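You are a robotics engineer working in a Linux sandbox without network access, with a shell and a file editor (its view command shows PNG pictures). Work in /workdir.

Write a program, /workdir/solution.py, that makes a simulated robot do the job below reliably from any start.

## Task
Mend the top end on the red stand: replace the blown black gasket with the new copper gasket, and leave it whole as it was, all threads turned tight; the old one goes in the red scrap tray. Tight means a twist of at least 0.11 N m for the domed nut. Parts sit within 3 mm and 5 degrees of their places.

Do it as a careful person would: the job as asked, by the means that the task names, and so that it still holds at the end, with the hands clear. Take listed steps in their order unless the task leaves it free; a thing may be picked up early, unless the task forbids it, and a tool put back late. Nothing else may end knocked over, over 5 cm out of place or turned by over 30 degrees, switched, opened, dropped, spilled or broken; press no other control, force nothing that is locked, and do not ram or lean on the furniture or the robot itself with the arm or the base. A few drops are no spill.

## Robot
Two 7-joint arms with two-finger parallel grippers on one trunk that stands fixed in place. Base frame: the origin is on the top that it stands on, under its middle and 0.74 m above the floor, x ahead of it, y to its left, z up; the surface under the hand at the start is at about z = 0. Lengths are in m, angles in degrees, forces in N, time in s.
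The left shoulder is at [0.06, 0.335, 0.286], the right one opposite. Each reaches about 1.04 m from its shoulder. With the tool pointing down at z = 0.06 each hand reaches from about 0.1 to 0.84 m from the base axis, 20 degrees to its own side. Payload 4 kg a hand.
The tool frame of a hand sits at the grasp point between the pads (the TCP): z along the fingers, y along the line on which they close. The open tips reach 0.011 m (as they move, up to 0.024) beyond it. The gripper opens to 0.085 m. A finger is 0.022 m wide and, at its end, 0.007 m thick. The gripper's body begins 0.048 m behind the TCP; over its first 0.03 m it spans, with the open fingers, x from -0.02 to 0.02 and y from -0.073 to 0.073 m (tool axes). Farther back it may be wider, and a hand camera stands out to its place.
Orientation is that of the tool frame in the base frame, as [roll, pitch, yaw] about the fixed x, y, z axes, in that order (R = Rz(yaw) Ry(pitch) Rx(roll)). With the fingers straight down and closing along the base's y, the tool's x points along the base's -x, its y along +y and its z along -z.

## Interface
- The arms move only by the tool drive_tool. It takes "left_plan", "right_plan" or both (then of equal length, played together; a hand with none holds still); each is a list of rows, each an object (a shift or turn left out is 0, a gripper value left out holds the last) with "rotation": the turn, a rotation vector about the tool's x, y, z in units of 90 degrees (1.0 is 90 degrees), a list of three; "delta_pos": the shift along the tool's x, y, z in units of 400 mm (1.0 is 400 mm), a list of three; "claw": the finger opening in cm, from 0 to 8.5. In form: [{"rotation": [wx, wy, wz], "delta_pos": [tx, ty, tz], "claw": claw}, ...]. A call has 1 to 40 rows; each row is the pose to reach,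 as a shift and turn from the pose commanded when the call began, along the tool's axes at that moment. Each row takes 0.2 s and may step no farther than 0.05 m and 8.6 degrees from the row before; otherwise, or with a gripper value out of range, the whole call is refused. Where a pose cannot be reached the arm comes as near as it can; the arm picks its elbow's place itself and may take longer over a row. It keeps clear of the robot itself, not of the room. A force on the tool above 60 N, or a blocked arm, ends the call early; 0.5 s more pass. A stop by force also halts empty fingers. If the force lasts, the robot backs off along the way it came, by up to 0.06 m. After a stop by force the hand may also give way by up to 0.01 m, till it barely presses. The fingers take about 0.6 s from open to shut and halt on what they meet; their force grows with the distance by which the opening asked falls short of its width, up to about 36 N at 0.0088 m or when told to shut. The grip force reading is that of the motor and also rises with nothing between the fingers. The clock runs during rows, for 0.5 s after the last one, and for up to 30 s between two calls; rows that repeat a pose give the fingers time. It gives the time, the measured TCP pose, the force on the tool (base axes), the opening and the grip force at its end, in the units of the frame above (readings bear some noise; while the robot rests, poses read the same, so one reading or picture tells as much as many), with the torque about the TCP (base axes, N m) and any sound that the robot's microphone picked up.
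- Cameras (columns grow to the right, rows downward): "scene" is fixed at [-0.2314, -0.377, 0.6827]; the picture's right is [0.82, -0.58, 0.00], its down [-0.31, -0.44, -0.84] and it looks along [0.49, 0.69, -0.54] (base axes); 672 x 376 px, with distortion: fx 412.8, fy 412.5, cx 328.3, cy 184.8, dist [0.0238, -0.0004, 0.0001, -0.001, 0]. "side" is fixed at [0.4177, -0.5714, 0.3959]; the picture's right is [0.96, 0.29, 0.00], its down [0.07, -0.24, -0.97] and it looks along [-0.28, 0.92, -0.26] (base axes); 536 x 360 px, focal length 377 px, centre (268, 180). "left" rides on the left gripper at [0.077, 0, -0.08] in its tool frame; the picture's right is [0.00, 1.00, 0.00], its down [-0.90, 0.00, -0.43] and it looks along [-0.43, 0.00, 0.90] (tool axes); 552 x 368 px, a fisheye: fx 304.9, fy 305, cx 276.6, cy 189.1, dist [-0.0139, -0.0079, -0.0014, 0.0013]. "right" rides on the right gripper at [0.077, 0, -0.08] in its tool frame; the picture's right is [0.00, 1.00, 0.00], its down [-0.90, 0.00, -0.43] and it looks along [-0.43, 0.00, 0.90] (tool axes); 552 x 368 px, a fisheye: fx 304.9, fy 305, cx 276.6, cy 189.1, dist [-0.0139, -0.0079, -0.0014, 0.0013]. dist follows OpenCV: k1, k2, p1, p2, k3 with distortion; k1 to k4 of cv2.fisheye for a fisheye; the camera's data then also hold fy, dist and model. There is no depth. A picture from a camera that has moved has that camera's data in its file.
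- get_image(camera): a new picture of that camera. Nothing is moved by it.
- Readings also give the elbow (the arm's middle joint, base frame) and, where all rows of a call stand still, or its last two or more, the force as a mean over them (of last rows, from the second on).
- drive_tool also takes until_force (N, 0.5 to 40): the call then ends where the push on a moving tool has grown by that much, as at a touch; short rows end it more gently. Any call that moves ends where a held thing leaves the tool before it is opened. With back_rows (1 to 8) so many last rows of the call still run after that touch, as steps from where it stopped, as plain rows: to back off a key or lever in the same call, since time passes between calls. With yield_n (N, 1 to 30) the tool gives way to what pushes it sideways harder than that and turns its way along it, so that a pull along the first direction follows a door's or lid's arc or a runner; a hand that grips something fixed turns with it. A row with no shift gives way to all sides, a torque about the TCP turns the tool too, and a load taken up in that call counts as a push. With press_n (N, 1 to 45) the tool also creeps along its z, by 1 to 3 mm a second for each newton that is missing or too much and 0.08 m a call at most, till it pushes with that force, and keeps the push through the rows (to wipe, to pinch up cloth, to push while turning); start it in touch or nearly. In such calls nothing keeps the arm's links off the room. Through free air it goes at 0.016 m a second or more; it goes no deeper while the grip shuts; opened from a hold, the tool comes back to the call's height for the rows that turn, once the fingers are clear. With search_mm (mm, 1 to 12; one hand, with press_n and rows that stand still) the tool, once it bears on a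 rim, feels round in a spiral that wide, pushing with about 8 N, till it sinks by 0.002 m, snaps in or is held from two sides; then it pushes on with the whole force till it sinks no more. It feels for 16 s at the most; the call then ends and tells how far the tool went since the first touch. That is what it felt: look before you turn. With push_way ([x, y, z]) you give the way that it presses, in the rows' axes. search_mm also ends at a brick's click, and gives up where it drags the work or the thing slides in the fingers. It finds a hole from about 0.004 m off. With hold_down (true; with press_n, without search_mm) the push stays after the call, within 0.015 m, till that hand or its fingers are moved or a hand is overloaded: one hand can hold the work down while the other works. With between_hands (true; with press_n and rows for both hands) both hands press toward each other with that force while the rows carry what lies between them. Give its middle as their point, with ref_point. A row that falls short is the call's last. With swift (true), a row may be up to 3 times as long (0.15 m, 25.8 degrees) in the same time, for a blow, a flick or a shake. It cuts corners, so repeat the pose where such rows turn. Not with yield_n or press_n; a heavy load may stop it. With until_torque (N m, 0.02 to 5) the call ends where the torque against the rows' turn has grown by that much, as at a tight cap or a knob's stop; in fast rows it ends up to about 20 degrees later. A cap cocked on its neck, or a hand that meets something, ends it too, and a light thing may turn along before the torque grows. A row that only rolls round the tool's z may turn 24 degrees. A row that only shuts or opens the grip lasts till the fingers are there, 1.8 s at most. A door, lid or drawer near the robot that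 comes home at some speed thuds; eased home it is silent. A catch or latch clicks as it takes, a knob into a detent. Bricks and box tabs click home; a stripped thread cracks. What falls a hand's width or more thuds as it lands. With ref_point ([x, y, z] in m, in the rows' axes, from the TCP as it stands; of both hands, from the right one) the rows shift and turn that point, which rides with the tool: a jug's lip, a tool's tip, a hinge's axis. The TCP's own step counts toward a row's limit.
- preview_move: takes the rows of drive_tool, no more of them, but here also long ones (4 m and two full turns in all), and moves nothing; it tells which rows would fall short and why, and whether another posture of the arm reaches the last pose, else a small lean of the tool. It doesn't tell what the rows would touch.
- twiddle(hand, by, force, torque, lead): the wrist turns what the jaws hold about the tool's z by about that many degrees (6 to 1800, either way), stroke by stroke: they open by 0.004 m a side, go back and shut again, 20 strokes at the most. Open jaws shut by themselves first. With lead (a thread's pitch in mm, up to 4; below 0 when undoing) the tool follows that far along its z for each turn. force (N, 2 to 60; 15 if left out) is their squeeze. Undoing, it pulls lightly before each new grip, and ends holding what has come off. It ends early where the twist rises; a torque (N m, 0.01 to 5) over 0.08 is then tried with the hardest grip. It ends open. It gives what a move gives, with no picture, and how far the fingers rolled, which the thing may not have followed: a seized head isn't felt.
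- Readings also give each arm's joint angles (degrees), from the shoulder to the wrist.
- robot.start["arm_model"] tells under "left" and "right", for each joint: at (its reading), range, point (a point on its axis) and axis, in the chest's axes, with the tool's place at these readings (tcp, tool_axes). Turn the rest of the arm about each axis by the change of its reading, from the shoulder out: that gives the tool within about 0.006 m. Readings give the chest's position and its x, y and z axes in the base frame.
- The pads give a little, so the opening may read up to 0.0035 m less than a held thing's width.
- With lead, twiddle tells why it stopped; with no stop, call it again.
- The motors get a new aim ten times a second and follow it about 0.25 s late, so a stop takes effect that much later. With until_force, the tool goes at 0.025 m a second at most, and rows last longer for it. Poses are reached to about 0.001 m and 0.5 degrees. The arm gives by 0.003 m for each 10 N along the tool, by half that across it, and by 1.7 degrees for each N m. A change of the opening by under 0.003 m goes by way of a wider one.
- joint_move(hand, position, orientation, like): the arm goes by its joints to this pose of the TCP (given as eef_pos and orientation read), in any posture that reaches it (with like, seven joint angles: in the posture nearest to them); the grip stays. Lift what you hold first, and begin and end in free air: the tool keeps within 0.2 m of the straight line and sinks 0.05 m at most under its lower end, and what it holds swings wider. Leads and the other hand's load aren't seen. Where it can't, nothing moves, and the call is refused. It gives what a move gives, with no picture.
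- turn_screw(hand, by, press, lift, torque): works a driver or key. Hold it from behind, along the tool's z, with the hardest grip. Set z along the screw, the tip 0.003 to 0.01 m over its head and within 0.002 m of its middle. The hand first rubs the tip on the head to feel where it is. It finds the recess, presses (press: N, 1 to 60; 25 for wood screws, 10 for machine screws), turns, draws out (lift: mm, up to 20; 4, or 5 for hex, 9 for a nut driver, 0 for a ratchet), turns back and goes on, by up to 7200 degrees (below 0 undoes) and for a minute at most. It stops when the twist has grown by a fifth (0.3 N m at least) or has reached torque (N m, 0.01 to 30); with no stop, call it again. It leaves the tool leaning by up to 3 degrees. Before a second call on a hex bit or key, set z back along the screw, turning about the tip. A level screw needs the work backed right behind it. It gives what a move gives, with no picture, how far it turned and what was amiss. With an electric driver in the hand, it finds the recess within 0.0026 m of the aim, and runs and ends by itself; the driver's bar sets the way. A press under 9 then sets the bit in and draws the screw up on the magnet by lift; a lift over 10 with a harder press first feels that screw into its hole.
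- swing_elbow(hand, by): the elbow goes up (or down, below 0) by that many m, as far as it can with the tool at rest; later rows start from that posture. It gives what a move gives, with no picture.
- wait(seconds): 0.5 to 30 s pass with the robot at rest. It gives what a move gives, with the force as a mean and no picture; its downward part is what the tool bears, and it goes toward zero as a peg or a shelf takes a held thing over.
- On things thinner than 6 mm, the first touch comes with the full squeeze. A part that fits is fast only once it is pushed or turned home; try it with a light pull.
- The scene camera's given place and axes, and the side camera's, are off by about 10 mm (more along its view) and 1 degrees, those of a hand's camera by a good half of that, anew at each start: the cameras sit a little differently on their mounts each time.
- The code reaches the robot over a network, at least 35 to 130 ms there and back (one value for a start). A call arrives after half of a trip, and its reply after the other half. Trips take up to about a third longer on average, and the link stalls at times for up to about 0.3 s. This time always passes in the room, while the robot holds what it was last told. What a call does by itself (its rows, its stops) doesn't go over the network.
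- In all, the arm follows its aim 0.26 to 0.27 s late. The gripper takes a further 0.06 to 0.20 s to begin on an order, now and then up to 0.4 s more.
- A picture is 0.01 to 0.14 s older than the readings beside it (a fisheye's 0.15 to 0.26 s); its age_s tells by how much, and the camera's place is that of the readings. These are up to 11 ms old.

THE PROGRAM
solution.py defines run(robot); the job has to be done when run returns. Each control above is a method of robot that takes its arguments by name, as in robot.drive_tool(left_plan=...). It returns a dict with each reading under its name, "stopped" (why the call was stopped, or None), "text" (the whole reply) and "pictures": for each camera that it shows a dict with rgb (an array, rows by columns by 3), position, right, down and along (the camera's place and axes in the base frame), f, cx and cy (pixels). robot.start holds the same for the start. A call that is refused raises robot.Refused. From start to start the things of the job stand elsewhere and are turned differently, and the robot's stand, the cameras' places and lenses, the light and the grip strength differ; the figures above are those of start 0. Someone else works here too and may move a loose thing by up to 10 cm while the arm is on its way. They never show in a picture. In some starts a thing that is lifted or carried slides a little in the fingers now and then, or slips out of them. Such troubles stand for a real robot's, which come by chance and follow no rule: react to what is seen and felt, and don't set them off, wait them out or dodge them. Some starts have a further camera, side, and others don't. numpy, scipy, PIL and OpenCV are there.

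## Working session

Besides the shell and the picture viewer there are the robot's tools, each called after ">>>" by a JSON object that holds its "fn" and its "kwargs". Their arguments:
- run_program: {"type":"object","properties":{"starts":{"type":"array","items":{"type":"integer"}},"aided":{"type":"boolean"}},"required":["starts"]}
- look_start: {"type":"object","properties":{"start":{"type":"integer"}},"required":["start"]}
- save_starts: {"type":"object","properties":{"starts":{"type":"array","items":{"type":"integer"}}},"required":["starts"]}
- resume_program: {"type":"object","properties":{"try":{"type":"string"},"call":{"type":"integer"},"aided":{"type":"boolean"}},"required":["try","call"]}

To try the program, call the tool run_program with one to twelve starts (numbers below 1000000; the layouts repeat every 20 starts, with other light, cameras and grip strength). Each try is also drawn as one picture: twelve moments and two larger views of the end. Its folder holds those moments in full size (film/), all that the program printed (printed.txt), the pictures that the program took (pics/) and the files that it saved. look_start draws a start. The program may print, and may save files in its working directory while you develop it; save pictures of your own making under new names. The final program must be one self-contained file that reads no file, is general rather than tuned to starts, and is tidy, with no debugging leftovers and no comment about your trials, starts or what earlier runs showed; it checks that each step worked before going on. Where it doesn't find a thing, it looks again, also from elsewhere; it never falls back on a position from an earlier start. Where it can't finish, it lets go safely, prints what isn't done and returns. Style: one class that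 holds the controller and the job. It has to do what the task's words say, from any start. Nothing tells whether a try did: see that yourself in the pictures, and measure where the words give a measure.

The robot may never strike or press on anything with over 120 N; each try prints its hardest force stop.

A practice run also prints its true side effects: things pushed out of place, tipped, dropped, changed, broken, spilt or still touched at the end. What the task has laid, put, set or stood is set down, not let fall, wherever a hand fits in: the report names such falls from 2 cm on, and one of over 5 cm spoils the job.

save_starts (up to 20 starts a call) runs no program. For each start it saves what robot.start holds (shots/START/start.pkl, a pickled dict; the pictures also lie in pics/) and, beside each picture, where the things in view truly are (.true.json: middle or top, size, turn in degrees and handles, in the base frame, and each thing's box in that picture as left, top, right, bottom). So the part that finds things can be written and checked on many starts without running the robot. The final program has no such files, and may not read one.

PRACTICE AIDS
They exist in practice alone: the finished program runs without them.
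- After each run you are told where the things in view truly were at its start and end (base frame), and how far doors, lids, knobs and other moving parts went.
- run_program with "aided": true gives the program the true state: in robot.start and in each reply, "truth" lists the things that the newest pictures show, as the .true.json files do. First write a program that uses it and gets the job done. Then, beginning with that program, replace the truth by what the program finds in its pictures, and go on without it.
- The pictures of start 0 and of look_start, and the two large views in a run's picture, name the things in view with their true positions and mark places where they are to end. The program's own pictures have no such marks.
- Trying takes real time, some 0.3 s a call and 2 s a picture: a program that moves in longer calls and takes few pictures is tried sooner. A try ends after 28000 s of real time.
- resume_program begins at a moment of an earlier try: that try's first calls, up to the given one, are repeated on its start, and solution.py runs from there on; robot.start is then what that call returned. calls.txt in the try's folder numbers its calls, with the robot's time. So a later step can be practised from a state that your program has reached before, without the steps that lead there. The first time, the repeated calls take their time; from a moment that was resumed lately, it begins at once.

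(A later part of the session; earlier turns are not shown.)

>>> {"fn": "run_program", "kwargs": {"starts": [108,109,110,111,112,113,114,115,116,117]}}

```text
start 108: the program ran to its end; ended at 244 s after 120 calls; force stops 0; side effects: none; picture: runs/038_start108/film.png
truly, at the start (base frame, m): new copper gasket middle [0.315, 0.127, 0.021], turned -95.0 degrees; finned cylinder head middle [0.184, 0.259, 0.129], turned -90.0 degrees; camshaft middle [0.185, 0.265, 0.151], turned -90.0 degrees; rocker carrier middle [0.185, 0.255, 0.162], turned -90.0 degrees; domed nut middle [0.161, 0.284, 0.182], turned -90.0 degrees; domed nut middle [0.209, 0.284, 0.182], turned -90.0 degrees; domed nut middle [0.161, 0.226, 0.182], turned -90.0 degrees; domed nut middle [0.209, 0.226, 0.182], turned -90.0 degrees; blown black gasket middle [0.185, 0.245, 0.097], turned -90.0 degrees; scrap tray top [0.172, 0.065, 0.004], turned -90.0 degrees; wooden gasket rest middle [0.317, 0.142, 0.01], turned -95.0 degrees; top end leaflet middle [0.498, 0.257, 0.133], turned -89.0 degrees; ramp plate middle [0.35, -0.1, 0.007], turned -90.0 degrees; steel parts pan middle [0.315, 0.43, 0.008], turned -90.0 degrees; black starter ratchet middle [0.25, -0.1, 0.005], turned -90.0 degrees; red scrap tray middle [0.172, 0.065, 0.012], turned -90.0 degrees
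truly, at the end (base frame, m): new copper gasket middle [0.315, 0.127, 0.021], turned -95.0 degrees; finned cylinder head middle [0.184, 0.259, 0.129], turned -90.0 degrees; camshaft middle [0.185, 0.265, 0.151], turned -90.0 degrees; rocker carrier middle [0.185, 0.255, 0.162], turned -90.0 degrees; domed nut middle [0.348, 0.0, 0.009], turned 105.0 degrees; domed nut middle [0.209, 0.284, 0.182], turned -90.0 degrees; domed nut middle [0.161, 0.226, 0.182], turned -90.0 degrees; domed nut middle [0.209, 0.226, 0.182], turned -90.0 degrees; blown black gasket middle [0.185, 0.245, 0.097], turned -90.0 degrees; scrap tray top [0.172, 0.065, 0.004], turned -90.0 degrees; ramp plate middle [0.35, -0.1, 0.007], turned -90.0 degrees; black starter ratchet middle [0.25, -0.1, 0.005], turned -90.0 degrees; wooden gasket rest middle [0.317, 0.142, 0.01], turned -95.0 degrees; long steel sleeve middle [0.175, -0.105, 0.02], turned -90.0 degrees; red scrap tray middle [0.172, 0.065, 0.012], turned -90.0 degrees; roller sheave middle [0.34, -0.215, 0.022], turned -90.0 degrees
nut 2 is not where it should be: looking for it.
parked
RuntimeError('there is no room to turn nut 2')

start 109: the program ran to its end; ended at 374 s after 198 calls; force stops 0; side effects: head nut is still touched; picture: runs/038_start109/film.png
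truly, at the start (base frame, m): new copper gasket middle [0.429, 0.062, 0.021], turned -99.0 degrees; finned cylinder head middle [0.284, 0.109, 0.129], turned -90.0 degrees; camshaft middle [0.285, 0.115, 0.151], turned -90.0 degrees; rocker carrier middle [0.285, 0.105, 0.162], turned -90.0 degrees; domed nut middle [0.261, 0.134, 0.182], turned -90.0 degrees; domed nut middle [0.309, 0.134, 0.182], turned -90.0 degrees; domed nut middle [0.261, 0.076, 0.182], turned -90.0 degrees; domed nut middle [0.309, 0.076, 0.182], turned -90.0 degrees; blown black gasket middle [0.285, 0.095, 0.097], turned -90.0 degrees; scrap tray top [0.272, -0.085, 0.004], turned -90.0 degrees; steel parts pan middle [0.415, 0.28, 0.008], turned -90.0 degrees; top end leaflet middle [0.618, 0.146, 0.133], turned -90.0 degrees; wooden gasket rest middle [0.431, 0.078, 0.01], turned -99.0 degrees; ramp plate middle [0.45, -0.25, 0.007], turned -90.0 degrees; red scrap tray middle [0.272, -0.085, 0.012], turned -90.0 degrees; black starter ratchet middle [0.35, -0.25, 0.005], turned -90.0 degrees
truly, at the end (base frame, m): new copper gasket middle [0.429, 0.062, 0.021], turned -99.0 degrees; finned cylinder head middle [0.284, 0.109, 0.129], turned -90.0 degrees; camshaft middle [0.285, 0.115, 0.151], turned -90.0 degrees; rocker carrier middle [0.285, 0.105, 0.162], turned -90.0 degrees; domed nut middle [0.261, 0.134, 0.182], turned -90.0 degrees; domed nut middle [0.309, 0.134, 0.19], turned 58.0 degrees; domed nut middle [0.261, 0.076, 0.182], turned -90.0 degrees; domed nut middle [0.309, 0.076, 0.182], turned -90.0 degrees; blown black gasket middle [0.285, 0.095, 0.097], turned -90.0 degrees; scrap tray top [0.272, -0.085, 0.004], turned -90.0 degrees; wooden gasket rest middle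 [0.431, 0.078, 0.01], turned -99.0 degrees; steel parts pan middle [0.415, 0.28, 0.008], turned -90.0 degrees; red scrap tray middle [0.272, -0.085, 0.012], turned -90.0 degrees; top end leaflet middle [0.618, 0.146, 0.133], turned -90.0 degrees; beige shorts middle [0.137, 0.611, 0.028], its own corners (two of the hem, then the upper outer ends) [[0.063, 0.603, 0.001], [0.153, 0.704, 0.002], [0.103, 0.661, 0.023], [0.237, 0.65, 0.001]], the middle of its top edge [0.199, 0.665, 0.017], 20% lying open; long steel sleeve middle [0.275, -0.255, 0.02], turned -90.0 degrees
nut 3 is not where it should be: looking for it.
parked
nut 3 is not where it should be: looking for it.
started

start 110: the program ran to its end; ended at 255 s after 136 calls; force stops 0; side effects: head nut is still touched; picture: runs/038_start110/film.png
truly, at the start (base frame, m): new copper gasket middle [0.417, -0.104, 0.021], turned -93.0 degrees; finned cylinder head middle [0.284, 0.108, 0.129], turned -90.0 degrees; camshaft middle [0.285, 0.115, 0.151], turned -90.0 degrees; rocker carrier middle [0.285, 0.105, 0.162], turned -90.0 degrees; domed nut middle [0.261, 0.134, 0.182], turned -90.0 degrees; domed nut middle [0.309, 0.134, 0.182], turned -90.0 degrees; domed nut middle [0.261, 0.076, 0.182], turned -90.0 degrees; domed nut middle [0.309, 0.076, 0.182], turned -90.0 degrees; blown black gasket middle [0.285, 0.095, 0.097], turned -90.0 degrees; scrap tray top [0.267, -0.053, 0.004], turned -99.0 degrees; wooden gasket rest middle [0.417, -0.089, 0.01], turned -93.0 degrees; top end leaflet middle [0.591, 0.148, 0.133], turned -86.0 degrees; red scrap tray middle [0.267, -0.053, 0.012], turned -99.0 degrees; ramp plate middle [0.45, -0.25, 0.007], turned -90.0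 degrees
truly, at the end (base frame, m): new copper gasket middle [0.417, -0.104, 0.021], turned -93.0 degrees; finned cylinder head middle [0.284, 0.108, 0.129], turned -90.0 degrees; camshaft middle [0.285, 0.115, 0.151], turned -90.0 degrees; rocker carrier middle [0.285, 0.105, 0.162], turned -90.0 degrees; domed nut middle [0.261, 0.134, 0.182], turned -90.0 degrees; domed nut middle [0.309, 0.134, 0.191], turned 29.0 degrees; domed nut middle [0.261, 0.076, 0.182], turned -90.0 degrees; domed nut middle [0.309, 0.076, 0.182], turned -90.0 degrees; blown black gasket middle [0.285, 0.095, 0.097], turned -90.0 degrees; scrap tray top [0.267, -0.053, 0.004], turned -99.0 degrees; steel parts pan middle [0.415, 0.28, 0.008], turned -90.0 degrees; red scrap tray middle [0.267, -0.053, 0.012], turned -99.0 degrees; top end leaflet middle [0.591, 0.148, 0.133], turned -86.0 degrees; wooden gasket rest middle [0.417, -0.089, 0.01], turned -93.0 degrees; beige shorts middle [0.138, 0.611, 0.028], its own corners (two of the hem, then the upper outer ends) [[0.063, 0.603, 0.001], [0.153, 0.704, 0.002], [0.103, 0.661, 0.023], [0.237, 0.65, 0.001]], the middle of its top edge [0.199, 0.665, 0.017], 20% lying open; long steel sleeve middle [0.275, -0.255, 0.02], turned -90.0 degrees
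nut 3 is not where it should be: looking for it.
parked
nut 3 is not where it should be: looking for it.
started

start 111: the program ran to its end; ended at 365 s after 202 calls; force stops 0; side effects: head nut is still touched; picture: runs/038_start111/film.png
truly, at the start (base frame, m): new copper gasket middle [0.415, -0.05, 0.021], turned -100.0 degrees; finned cylinder head middle [0.284, 0.159, 0.129], turned -90.0 degrees; camshaft middle [0.285, 0.165, 0.151], turned -90.0 degrees; rocker carrier middle [0.285, 0.155, 0.162], turned -90.0 degrees; domed nut middle [0.261, 0.184, 0.182], turned -90.0 degrees; domed nut middle [0.309, 0.184, 0.182], turned -90.0 degrees; domed nut middle [0.261, 0.126, 0.182], turned -90.0 degrees; domed nut middle [0.309, 0.126, 0.182], turned -90.0 degrees; blown black gasket middle [0.285, 0.145, 0.097], turned -90.0 degrees; scrap tray top [0.272, -0.035, 0.004], turned -90.0 degrees; top end leaflet middle [0.587, 0.115, 0.133], turned -90.0 degrees; wooden gasket rest middle [0.418, -0.035, 0.01], turned -100.0 degrees; ramp plate middle [0.45, -0.2, 0.007], turned -90.0 degrees; black starter ratchet middle [0.35, -0.2, 0.005], turned -90.0 degrees; red scrap tray middle [0.272, -0.035, 0.012], turned -90.0 degrees
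truly, at the end (base frame, m): new copper gasket middle [0.415, -0.05, 0.021], turned -100.0 degrees; finned cylinder head middle [0.284, 0.159, 0.129], turned -90.0 degrees; camshaft middle [0.285, 0.165, 0.151], turned -90.0 degrees; rocker carrier middle [0.285, 0.155, 0.162], turned -90.0 degrees; domed nut middle [0.261, 0.184, 0.19], turned -166.0 degrees; domed nut middle [0.309, 0.184, 0.182], turned -90.0 degrees; domed nut middle [0.261, 0.126, 0.182], turned -90.0 degrees; domed nut middle [0.309, 0.126, 0.182], turned -90.0 degrees; blown black gasket middle [0.285, 0.145, 0.097], turned -90.0 degrees; scrap tray top [0.272, -0.035, 0.004], turned -90.0 degrees; steel parts pan middle [0.415, 0.33, 0.008], turned -90.0 degrees; red scrap tray middle [0.272, -0.035, 0.012], turned -90.0 degrees; wooden gasket rest middle [0.418, -0.035, 0.01], turned -100.0 degrees; top end leaflet middle [0.587, 0.115, 0.133], turned -90.0 degrees; beige shorts middle [0.137, 0.661, 0.028], its own corners (two of the hem, then the upper outer ends) [[0.063, 0.653, 0.001], [0.153, 0.754, 0.002], [0.103, 0.711, 0.023], [0.237, 0.7, 0.001]], the middle of its top edge [0.199, 0.715, 0.017], 20% lying open; long steel sleeve middle [0.275, -0.205, 0.02], turned -90.0 degrees
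nut 2 is not where it should be: looking for it.
parked
nut 2 is not where it should be: looking for it.
started

start 112: the program ran to its end; ended at 342 s after 200 calls; force stops 0; side effects: none; picture: runs/038_start112/film.png
truly, at the start (base frame, m): new copper gasket middle [0.32, -0.058, 0.021], turned -105.0 degrees; finned cylinder head middle [0.184, 0.108, 0.129], turned -90.0 degrees; camshaft middle [0.185, 0.115, 0.151], turned -90.0 degrees; rocker carrier middle [0.185, 0.105, 0.162], turned -90.0 degrees; domed nut middle [0.161, 0.134, 0.182], turned -90.0 degrees; domed nut middle [0.209, 0.134, 0.182], turned -90.0 degrees; domed nut middle [0.161, 0.076, 0.182], turned -90.0 degrees; domed nut middle [0.209, 0.076, 0.182], turned -90.0 degrees; blown black gasket middle [0.185, 0.095, 0.097], turned -90.0 degrees; scrap tray top [0.172, -0.085, 0.004], turned -90.0 degrees; top end leaflet middle [0.515, 0.119, 0.133], turned -89.0 degrees; steel parts pan middle [0.315, 0.28, 0.008], turned -90.0 degrees; folded grey shorts middle [0.342, 0.611, 0.024], turned 1.0 degrees; wooden gasket rest middle [0.324, -0.043, 0.01], turned -105.0 degrees
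truly, at the end (base frame, m): new copper gasket middle [0.32, -0.058, 0.021], turned -105.0 degrees; finned cylinder head middle [0.184, 0.108, 0.129], turned -90.0 degrees; camshaft middle [0.185, 0.115, 0.151], turned -90.0 degrees; rocker carrier middle [0.185, 0.105, 0.162], turned -90.0 degrees; domed nut middle [0.161, 0.134, 0.182], turned -90.0 degrees; domed nut middle [0.209, 0.134, 0.182], turned -90.0 degrees; domed nut middle [0.21, 0.014, 0.007], turned 150.0 degrees; domed nut middle [0.209, 0.076, 0.182], turned -90.0 degrees; blown black gasket middle [0.185, 0.095, 0.097], turned -90.0 degrees; scrap tray top [0.172, -0.085, 0.004], turned -90.0 degrees; red scrap tray middle [0.172, -0.085, 0.012], turned -90.0 degrees; wooden gasket rest middle [0.324, -0.043, 0.01], turned -105.0 degrees; steel parts pan middle [0.315, 0.28, 0.008], turned -90.0 degrees; top end leaflet middle [0.515, 0.119, 0.133], turned -89.0 degrees; long steel sleeve middle [0.175, -0.255, 0.02], turned -90.0 degrees; beige shorts middle [0.038, 0.611, 0.028], its own corners (two of the hem, then the upper outer ends) [[-0.037, 0.603, 0.001], [0.053, 0.704, 0.002], [0.003, 0.661, 0.023], [0.137, 0.65, 0.001]], the middle of its top edge [0.099, 0.665, 0.017], 20% lying open
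nut 4 is not where it should be: looking for it.
parked
nut 4 is not where it should be: looking for it.
RuntimeError('nut 4 is nowhere to be seen')

start 113: the program ran to its end; ended at 253 s after 133 calls; force stops 0; side effects: head nut is still touched; picture: runs/038_start113/film.png
truly, at the start (base frame, m): new copper gasket middle [0.405, -0.081, 0.021], turned -99.0 degrees; finned cylinder head middle [0.284, 0.109, 0.129], turned -90.0 degrees; camshaft middle [0.285, 0.115, 0.151], turned -90.0 degrees; rocker carrier middle [0.285, 0.105, 0.162], turned -90.0 degrees; domed nut middle [0.261, 0.134, 0.182], turned -90.0 degrees; domed nut middle [0.309, 0.134, 0.182], turned -90.0 degrees; domed nut middle [0.261, 0.076, 0.182], turned -90.0 degrees; domed nut middle [0.309, 0.076, 0.182], turned -90.0 degrees; blown black gasket middle [0.285, 0.095, 0.097], turned -90.0 degrees; scrap tray top [0.272, -0.085, 0.004], turned -90.0 degrees; wooden gasket rest middle [0.408, -0.066, 0.01], turned -99.0 degrees; top end leaflet middle [0.602, 0.129, 0.133], turned -86.0 degrees; ramp plate middle [0.45, -0.25, 0.007], turned -90.0 degrees; red scrap tray middle [0.272, -0.085, 0.012], turned -90.0 degrees; black starter ratchet middle [0.35, -0.25, 0.005], turned -90.0 degrees; long steel sleeve middle [0.275, -0.255, 0.02], turned -90.0 degrees
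truly, at the end (base frame, m): new copper gasket middle [0.405, -0.081, 0.021], turned -99.0 degrees; finned cylinder head middle [0.284, 0.109, 0.129], turned -90.0 degrees; camshaft middle [0.285, 0.115, 0.151], turned -90.0 degrees; rocker carrier middle [0.285, 0.105, 0.162], turned -90.0 degrees; domed nut middle [0.261, 0.134, 0.19], turned 37.0 degrees; domed nut middle [0.309, 0.134, 0.182], turned -90.0 degrees; domed nut middle [0.261, 0.076, 0.182], turned -90.0 degrees; domed nut middle [0.309, 0.076, 0.182], turned -90.0 degrees; blown black gasket middle [0.285, 0.095, 0.097], turned -90.0 degrees; scrap tray top [0.272, -0.085, 0.004], turned -90.0 degrees; steel parts pan middle [0.415, 0.28, 0.008], turned -90.0 degrees; red scrap tray middle [0.272, -0.085, 0.012], turned -90.0 degrees; wooden gasket rest middle [0.408, -0.066, 0.01], turned -99.0 degrees; top end leaflet middle [0.602, 0.129, 0.133], turned -86.0 degrees; beige shorts middle [0.137, 0.611, 0.028], its own corners (two of the hem, then the upper outer ends) [[0.063, 0.603, 0.001], [0.153, 0.704, 0.002], [0.103, 0.661, 0.023], [0.237, 0.65, 0.001]], the middle of its top edge [0.199, 0.665, 0.017], 20% lying open; long steel sleeve middle [0.275, -0.255, 0.02], turned -90.0 degrees
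nut 2 is not where it should be: looking for it.
parked
nut 2 is not where it should be: looking for it.
started

start 114: the program ran to its end; ended at 370 s after 205 calls; force stops 0; side effects: head nut is still touched; picture: runs/038_start114/film.png
truly, at the start (base frame, m): new copper gasket middle [0.317, 0.023, 0.021], turned -90.0 degrees; finned cylinder head middle [0.184, 0.109, 0.129], turned -90.0 degrees; camshaft middle [0.185, 0.115, 0.151], turned -90.0 degrees; rocker carrier middle [0.185, 0.105, 0.162], turned -90.0 degrees; domed nut middle [0.161, 0.134, 0.182], turned -90.0 degrees; domed nut middle [0.209, 0.134, 0.182], turned -90.0 degrees; domed nut middle [0.161, 0.076, 0.182], turned -90.0 degrees; domed nut middle [0.209, 0.076, 0.182], turned -90.0 degrees; blown black gasket middle [0.185, 0.095, 0.097], turned -90.0 degrees; scrap tray top [0.172, -0.085, 0.004], turned -90.0 degrees; top end leaflet middle [0.518, 0.086, 0.133], turned -90.0 degrees; steel parts pan middle [0.315, 0.28, 0.008], turned -90.0 degrees; wooden gasket rest middle [0.317, 0.038, 0.01], turned -90.0 degrees
truly, at the end (base frame, m): new copper gasket middle [0.317, 0.023, 0.021], turned -90.0 degrees; finned cylinder head middle [0.184, 0.109, 0.129], turned -90.0 degrees; camshaft middle [0.185, 0.115, 0.151], turned -90.0 degrees; rocker carrier middle [0.185, 0.105, 0.162], turned -90.0 degrees; domed nut middle [0.161, 0.134, 0.182], turned -90.0 degrees; domed nut middle [0.209, 0.134, 0.19], turned -138.0 degrees; domed nut middle [0.161, 0.076, 0.182], turned -90.0 degrees; domed nut middle [0.209, 0.076, 0.182], turned -90.0 degrees; blown black gasket middle [0.185, 0.095, 0.097], turned -90.0 degrees; scrap tray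 top [0.172, -0.085, 0.004], turned -90.0 degrees; wooden gasket rest middle [0.317, 0.038, 0.01], turned -90.0 degrees; steel parts pan middle [0.315, 0.28, 0.008], turned -90.0 degrees; red scrap tray middle [0.172, -0.085, 0.012], turned -90.0 degrees; top end leaflet middle [0.518, 0.086, 0.133], turned -90.0 degrees; beige shorts middle [0.037, 0.611, 0.028], its own corners (two of the hem, then the upper outer ends) [[-0.037, 0.603, 0.001], [0.053, 0.704, 0.002], [0.003, 0.661, 0.023], [0.137, 0.65, 0.001]], the middle of its top edge [0.099, 0.665, 0.017], 20% lying open; long steel sleeve middle [0.175, -0.255, 0.02], turned -90.0 degrees
nut 3 is not where it should be: looking for it.
The nut has slipped out of the fingers.
parked
nut 3 is not where it should be: looking for it.
started

start 115: the program ran to its end; ended at 779 s after 498 calls; force stops 0; side effects: head nut is still touched; picture: runs/038_start115/film.png
truly, at the start (base frame, m): new copper gasket middle [0.341, 0.012, 0.021], turned -99.0 degrees; finned cylinder head middle [0.184, 0.108, 0.129], turned -90.0 degrees; camshaft middle [0.185, 0.115, 0.151], turned -90.0 degrees; rocker carrier middle [0.185, 0.105, 0.162], turned -90.0 degrees; domed nut middle [0.161, 0.134, 0.182], turned -90.0 degrees; domed nut middle [0.209, 0.134, 0.182], turned -90.0 degrees; domed nut middle [0.161, 0.076, 0.182], turned -90.0 degrees; domed nut middle [0.209, 0.076, 0.182], turned -90.0 degrees; blown black gasket middle [0.185, 0.095, 0.097], turned -90.0 degrees; scrap tray top [0.172, -0.085, 0.004], turned -90.0 degrees; top end leaflet middle [0.519, 0.164, 0.133], turned -91.0 degrees; wooden gasket rest middle [0.343, 0.027, 0.01], turned -99.0 degrees; steel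 parts pan middle [0.315, 0.28, 0.008], turned -90.0 degrees; ramp plate middle [0.35, -0.25, 0.007], turned -90.0 degrees
truly, at the end (base frame, m): new copper gasket middle [0.341, 0.012, 0.021], turned -99.0 degrees; finned cylinder head middle [0.184, 0.108, 0.129], turned -90.0 degrees; camshaft middle [0.185, 0.115, 0.151], turned -90.0 degrees; rocker carrier middle [0.185, 0.105, 0.162], turned -90.0 degrees; domed nut middle [0.161, 0.134, 0.182], turned -90.0 degrees; domed nut middle [0.209, 0.134, 0.19], turned 71.0 degrees; domed nut middle [0.161, 0.076, 0.182], turned -90.0 degrees; domed nut middle [0.209, 0.076, 0.182], turned -90.0 degrees; blown black gasket middle [0.185, 0.095, 0.097], turned -90.0 degrees; scrap tray top [0.172, -0.085, 0.004], turned -90.0 degrees; wooden gasket rest middle [0.343, 0.027, 0.01], turned -99.0 degrees; steel parts pan middle [0.315, 0.28, 0.008], turned -90.0 degrees; red scrap tray middle [0.172, -0.085, 0.012], turned -90.0 degrees; top end leaflet middle [0.523, 0.163, 0.133], turned -92.0 degrees; beige shorts middle [0.038, 0.611, 0.028], its own corners (two of the hem, then the upper outer ends) [[-0.037, 0.603, 0.001], [0.053, 0.704, 0.002], [0.003, 0.661, 0.023], [0.137, 0.65, 0.001]], the middle of its top edge [0.099, 0.665, 0.017], 20% lying open; long steel sleeve middle [0.175, -0.255, 0.02], turned -90.0 degrees
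nut 3 is not where it should be: looking for it.
The nut has slipped out of the fingers.
The nut has slipped out of the fingers.
parked
nut 3 is not where it should be: looking for it.
started

start 116: the program ran to its end; ended at 284 s after 153 calls; force stops 0; side effects: head nut is still touched; picture: runs/038_start116/film.png
truly, at the start (base frame, m): new copper gasket middle [0.346, 0.028, 0.021], turned -92.0 degrees; finned cylinder head middle [0.234, 0.208, 0.129], turned -90.0 degrees; camshaft middle [0.235, 0.215, 0.151], turned -90.0 degrees; rocker carrier middle [0.235, 0.205, 0.162], turned -90.0 degrees; domed nut middle [0.211, 0.234, 0.182], turned -90.0 degrees; domed nut middle [0.259, 0.234, 0.182], turned -90.0 degrees; domed nut middle [0.211, 0.176, 0.182], turned -90.0 degrees; domed nut middle [0.259, 0.176, 0.182], turned -90.0 degrees; blown black gasket middle [0.235, 0.195, 0.097], turned -90.0 degrees; scrap tray top [0.222, 0.015, 0.004], turned -90.0 degrees; top end leaflet middle [0.529, 0.251, 0.133], turned -91.0 degrees; wooden gasket rest middle [0.347, 0.043, 0.01], turned -92.0 degrees; ramp plate middle [0.4, -0.15, 0.007], turned -90.0 degrees; red scrap tray middle [0.222, 0.015, 0.012], turned -90.0 degrees; black starter ratchet middle [0.3, -0.15, 0.005], turned -90.0 degrees
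truly, at the end (base frame, m): new copper gasket middle [0.346, 0.028, 0.021], turned -92.0 degrees; finned cylinder head middle [0.234, 0.208, 0.129], turned -90.0 degrees; camshaft middle [0.235, 0.215, 0.151], turned -90.0 degrees; rocker carrier middle [0.235, 0.205, 0.162], turned -90.0 degrees; domed nut middle [0.211, 0.234, 0.182], turned -90.0 degrees; domed nut middle [0.259, 0.234, 0.191], turned -139.0 degrees; domed nut middle [0.211, 0.176, 0.182], turned -90.0 degrees; domed nut middle [0.259, 0.176, 0.182], turned -90.0 degrees; blown black gasket middle [0.235, 0.195, 0.097], turned -90.0 degrees; scrap tray top [0.222, 0.015, 0.004], turned -90.0 degrees; steel parts pan middle [0.365, 0.38, 0.008], turned -90.0 degrees; top end leaflet middle [0.529, 0.251, 0.133], turned -91.0 degrees; wooden gasket rest middle [0.347, 0.043, 0.01], turned -92.0 degrees; red scrap tray middle [0.222, 0.015, 0.012], turned -90.0 degrees; beige shorts middle [0.088, 0.711, 0.028], its own corners (two of the hem, then the upper outer ends) [[0.013, 0.703, 0.001], [0.103, 0.804, 0.002], [0.053, 0.761, 0.023], [0.187, 0.75, 0.001]], the middle of its top edge [0.149, 0.765, 0.017], 20% lying open; long steel sleeve middle [0.225, -0.155, 0.02], turned -90.0 degrees
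nut 3 is not where it should be: looking for it.
parked
nut 3 is not where it should be: looking for it.
started

start 117: the program ran to its end; ended at 385 s after 214 calls; force stops 0; side effects: head nut is still touched; picture: runs/038_start117/film.png
truly, at the start (base frame, m): new copper gasket middle [0.306, -0.109, 0.021], turned -101.0 degrees; finned cylinder head middle [0.184, 0.109, 0.129], turned -90.0 degrees; camshaft middle [0.185, 0.115, 0.151], turned -90.0 degrees; rocker carrier middle [0.185, 0.105, 0.162], turned -90.0 degrees; domed nut middle [0.161, 0.134, 0.182], turned -90.0 degrees; domed nut middle [0.209, 0.134, 0.182], turned -90.0 degrees; domed nut middle [0.161, 0.076, 0.182], turned -90.0 degrees; domed nut middle [0.209, 0.076, 0.182], turned -90.0 degrees; blown black gasket middle [0.185, 0.095, 0.097], turned -90.0 degrees; scrap tray top [0.172, -0.085, 0.004], turned -90.0 degrees; top end leaflet middle [0.496, 0.034, 0.133], turned -87.0 degrees; wooden gasket rest middle [0.309, -0.094, 0.01], turned -101.0 degrees; steel parts pan middle [0.315, 0.28, 0.008], turned -90.0 degrees
truly, at the end (base frame, m): new copper gasket middle [0.306, -0.109, 0.021], turned -101.0 degrees; finned cylinder head middle [0.184, 0.109, 0.129], turned -90.0 degrees; camshaft middle [0.185, 0.115, 0.151], turned -90.0 degrees; rocker carrier middle [0.185, 0.105, 0.162], turned -90.0 degrees; domed nut middle [0.161, 0.134, 0.182], turned -90.0 degrees; domed nut middle [0.209, 0.134, 0.182], turned -90.0 degrees; domed nut middle [0.161, 0.076, 0.19], turned 107.0 degrees; domed nut middle [0.209, 0.076, 0.182], turned -90.0 degrees; blown black gasket middle [0.185, 0.095, 0.097], turned -90.0 degrees; scrap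 tray top [0.172, -0.085, 0.004], turned -90.0 degrees; red scrap tray middle [0.172, -0.085, 0.012], turned -90.0 degrees; wooden gasket rest middle [0.309, -0.094, 0.01], turned -101.0 degrees; steel parts pan middle [0.315, 0.28, 0.008], turned -90.0 degrees; top end leaflet middle [0.496, 0.034, 0.133], turned -87.0 degrees; long steel sleeve middle [0.175, -0.255, 0.02], turned -90.0 degrees; beige shorts middle [0.037, 0.611, 0.028], its own corners (two of the hem, then the upper outer ends) [[-0.037, 0.603, 0.001], [0.053, 0.704, 0.002], [0.003, 0.661, 0.023], [0.137, 0.65, 0.001]], the middle of its top edge [0.099, 0.665, 0.017], 20% lying open
nut 4 is not where it should be: looking for it.
parked
nut 4 is not where it should be: looking for it.
started
```

```bash
cd /workdir; ls; ls runs | tail -30; wc -l dev/job.py
```

```text
dev
layouts.txt
pics
runs
shots
solution.py
start0
034_start184
035_start126
035_start130
035_start134
035_start146
035_start150
035_start154
035_start164
035_start165
035_start168
035_start170
036_start146
037_start100
037_start101
037_start102
037_start103
037_start104
037_start105
037_start106
037_start107
038_start108
038_start109
038_start110
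038_start111
038_start112
038_start113
038_start114
038_start115
038_start116
038_start117
1407 dev/job.py
```

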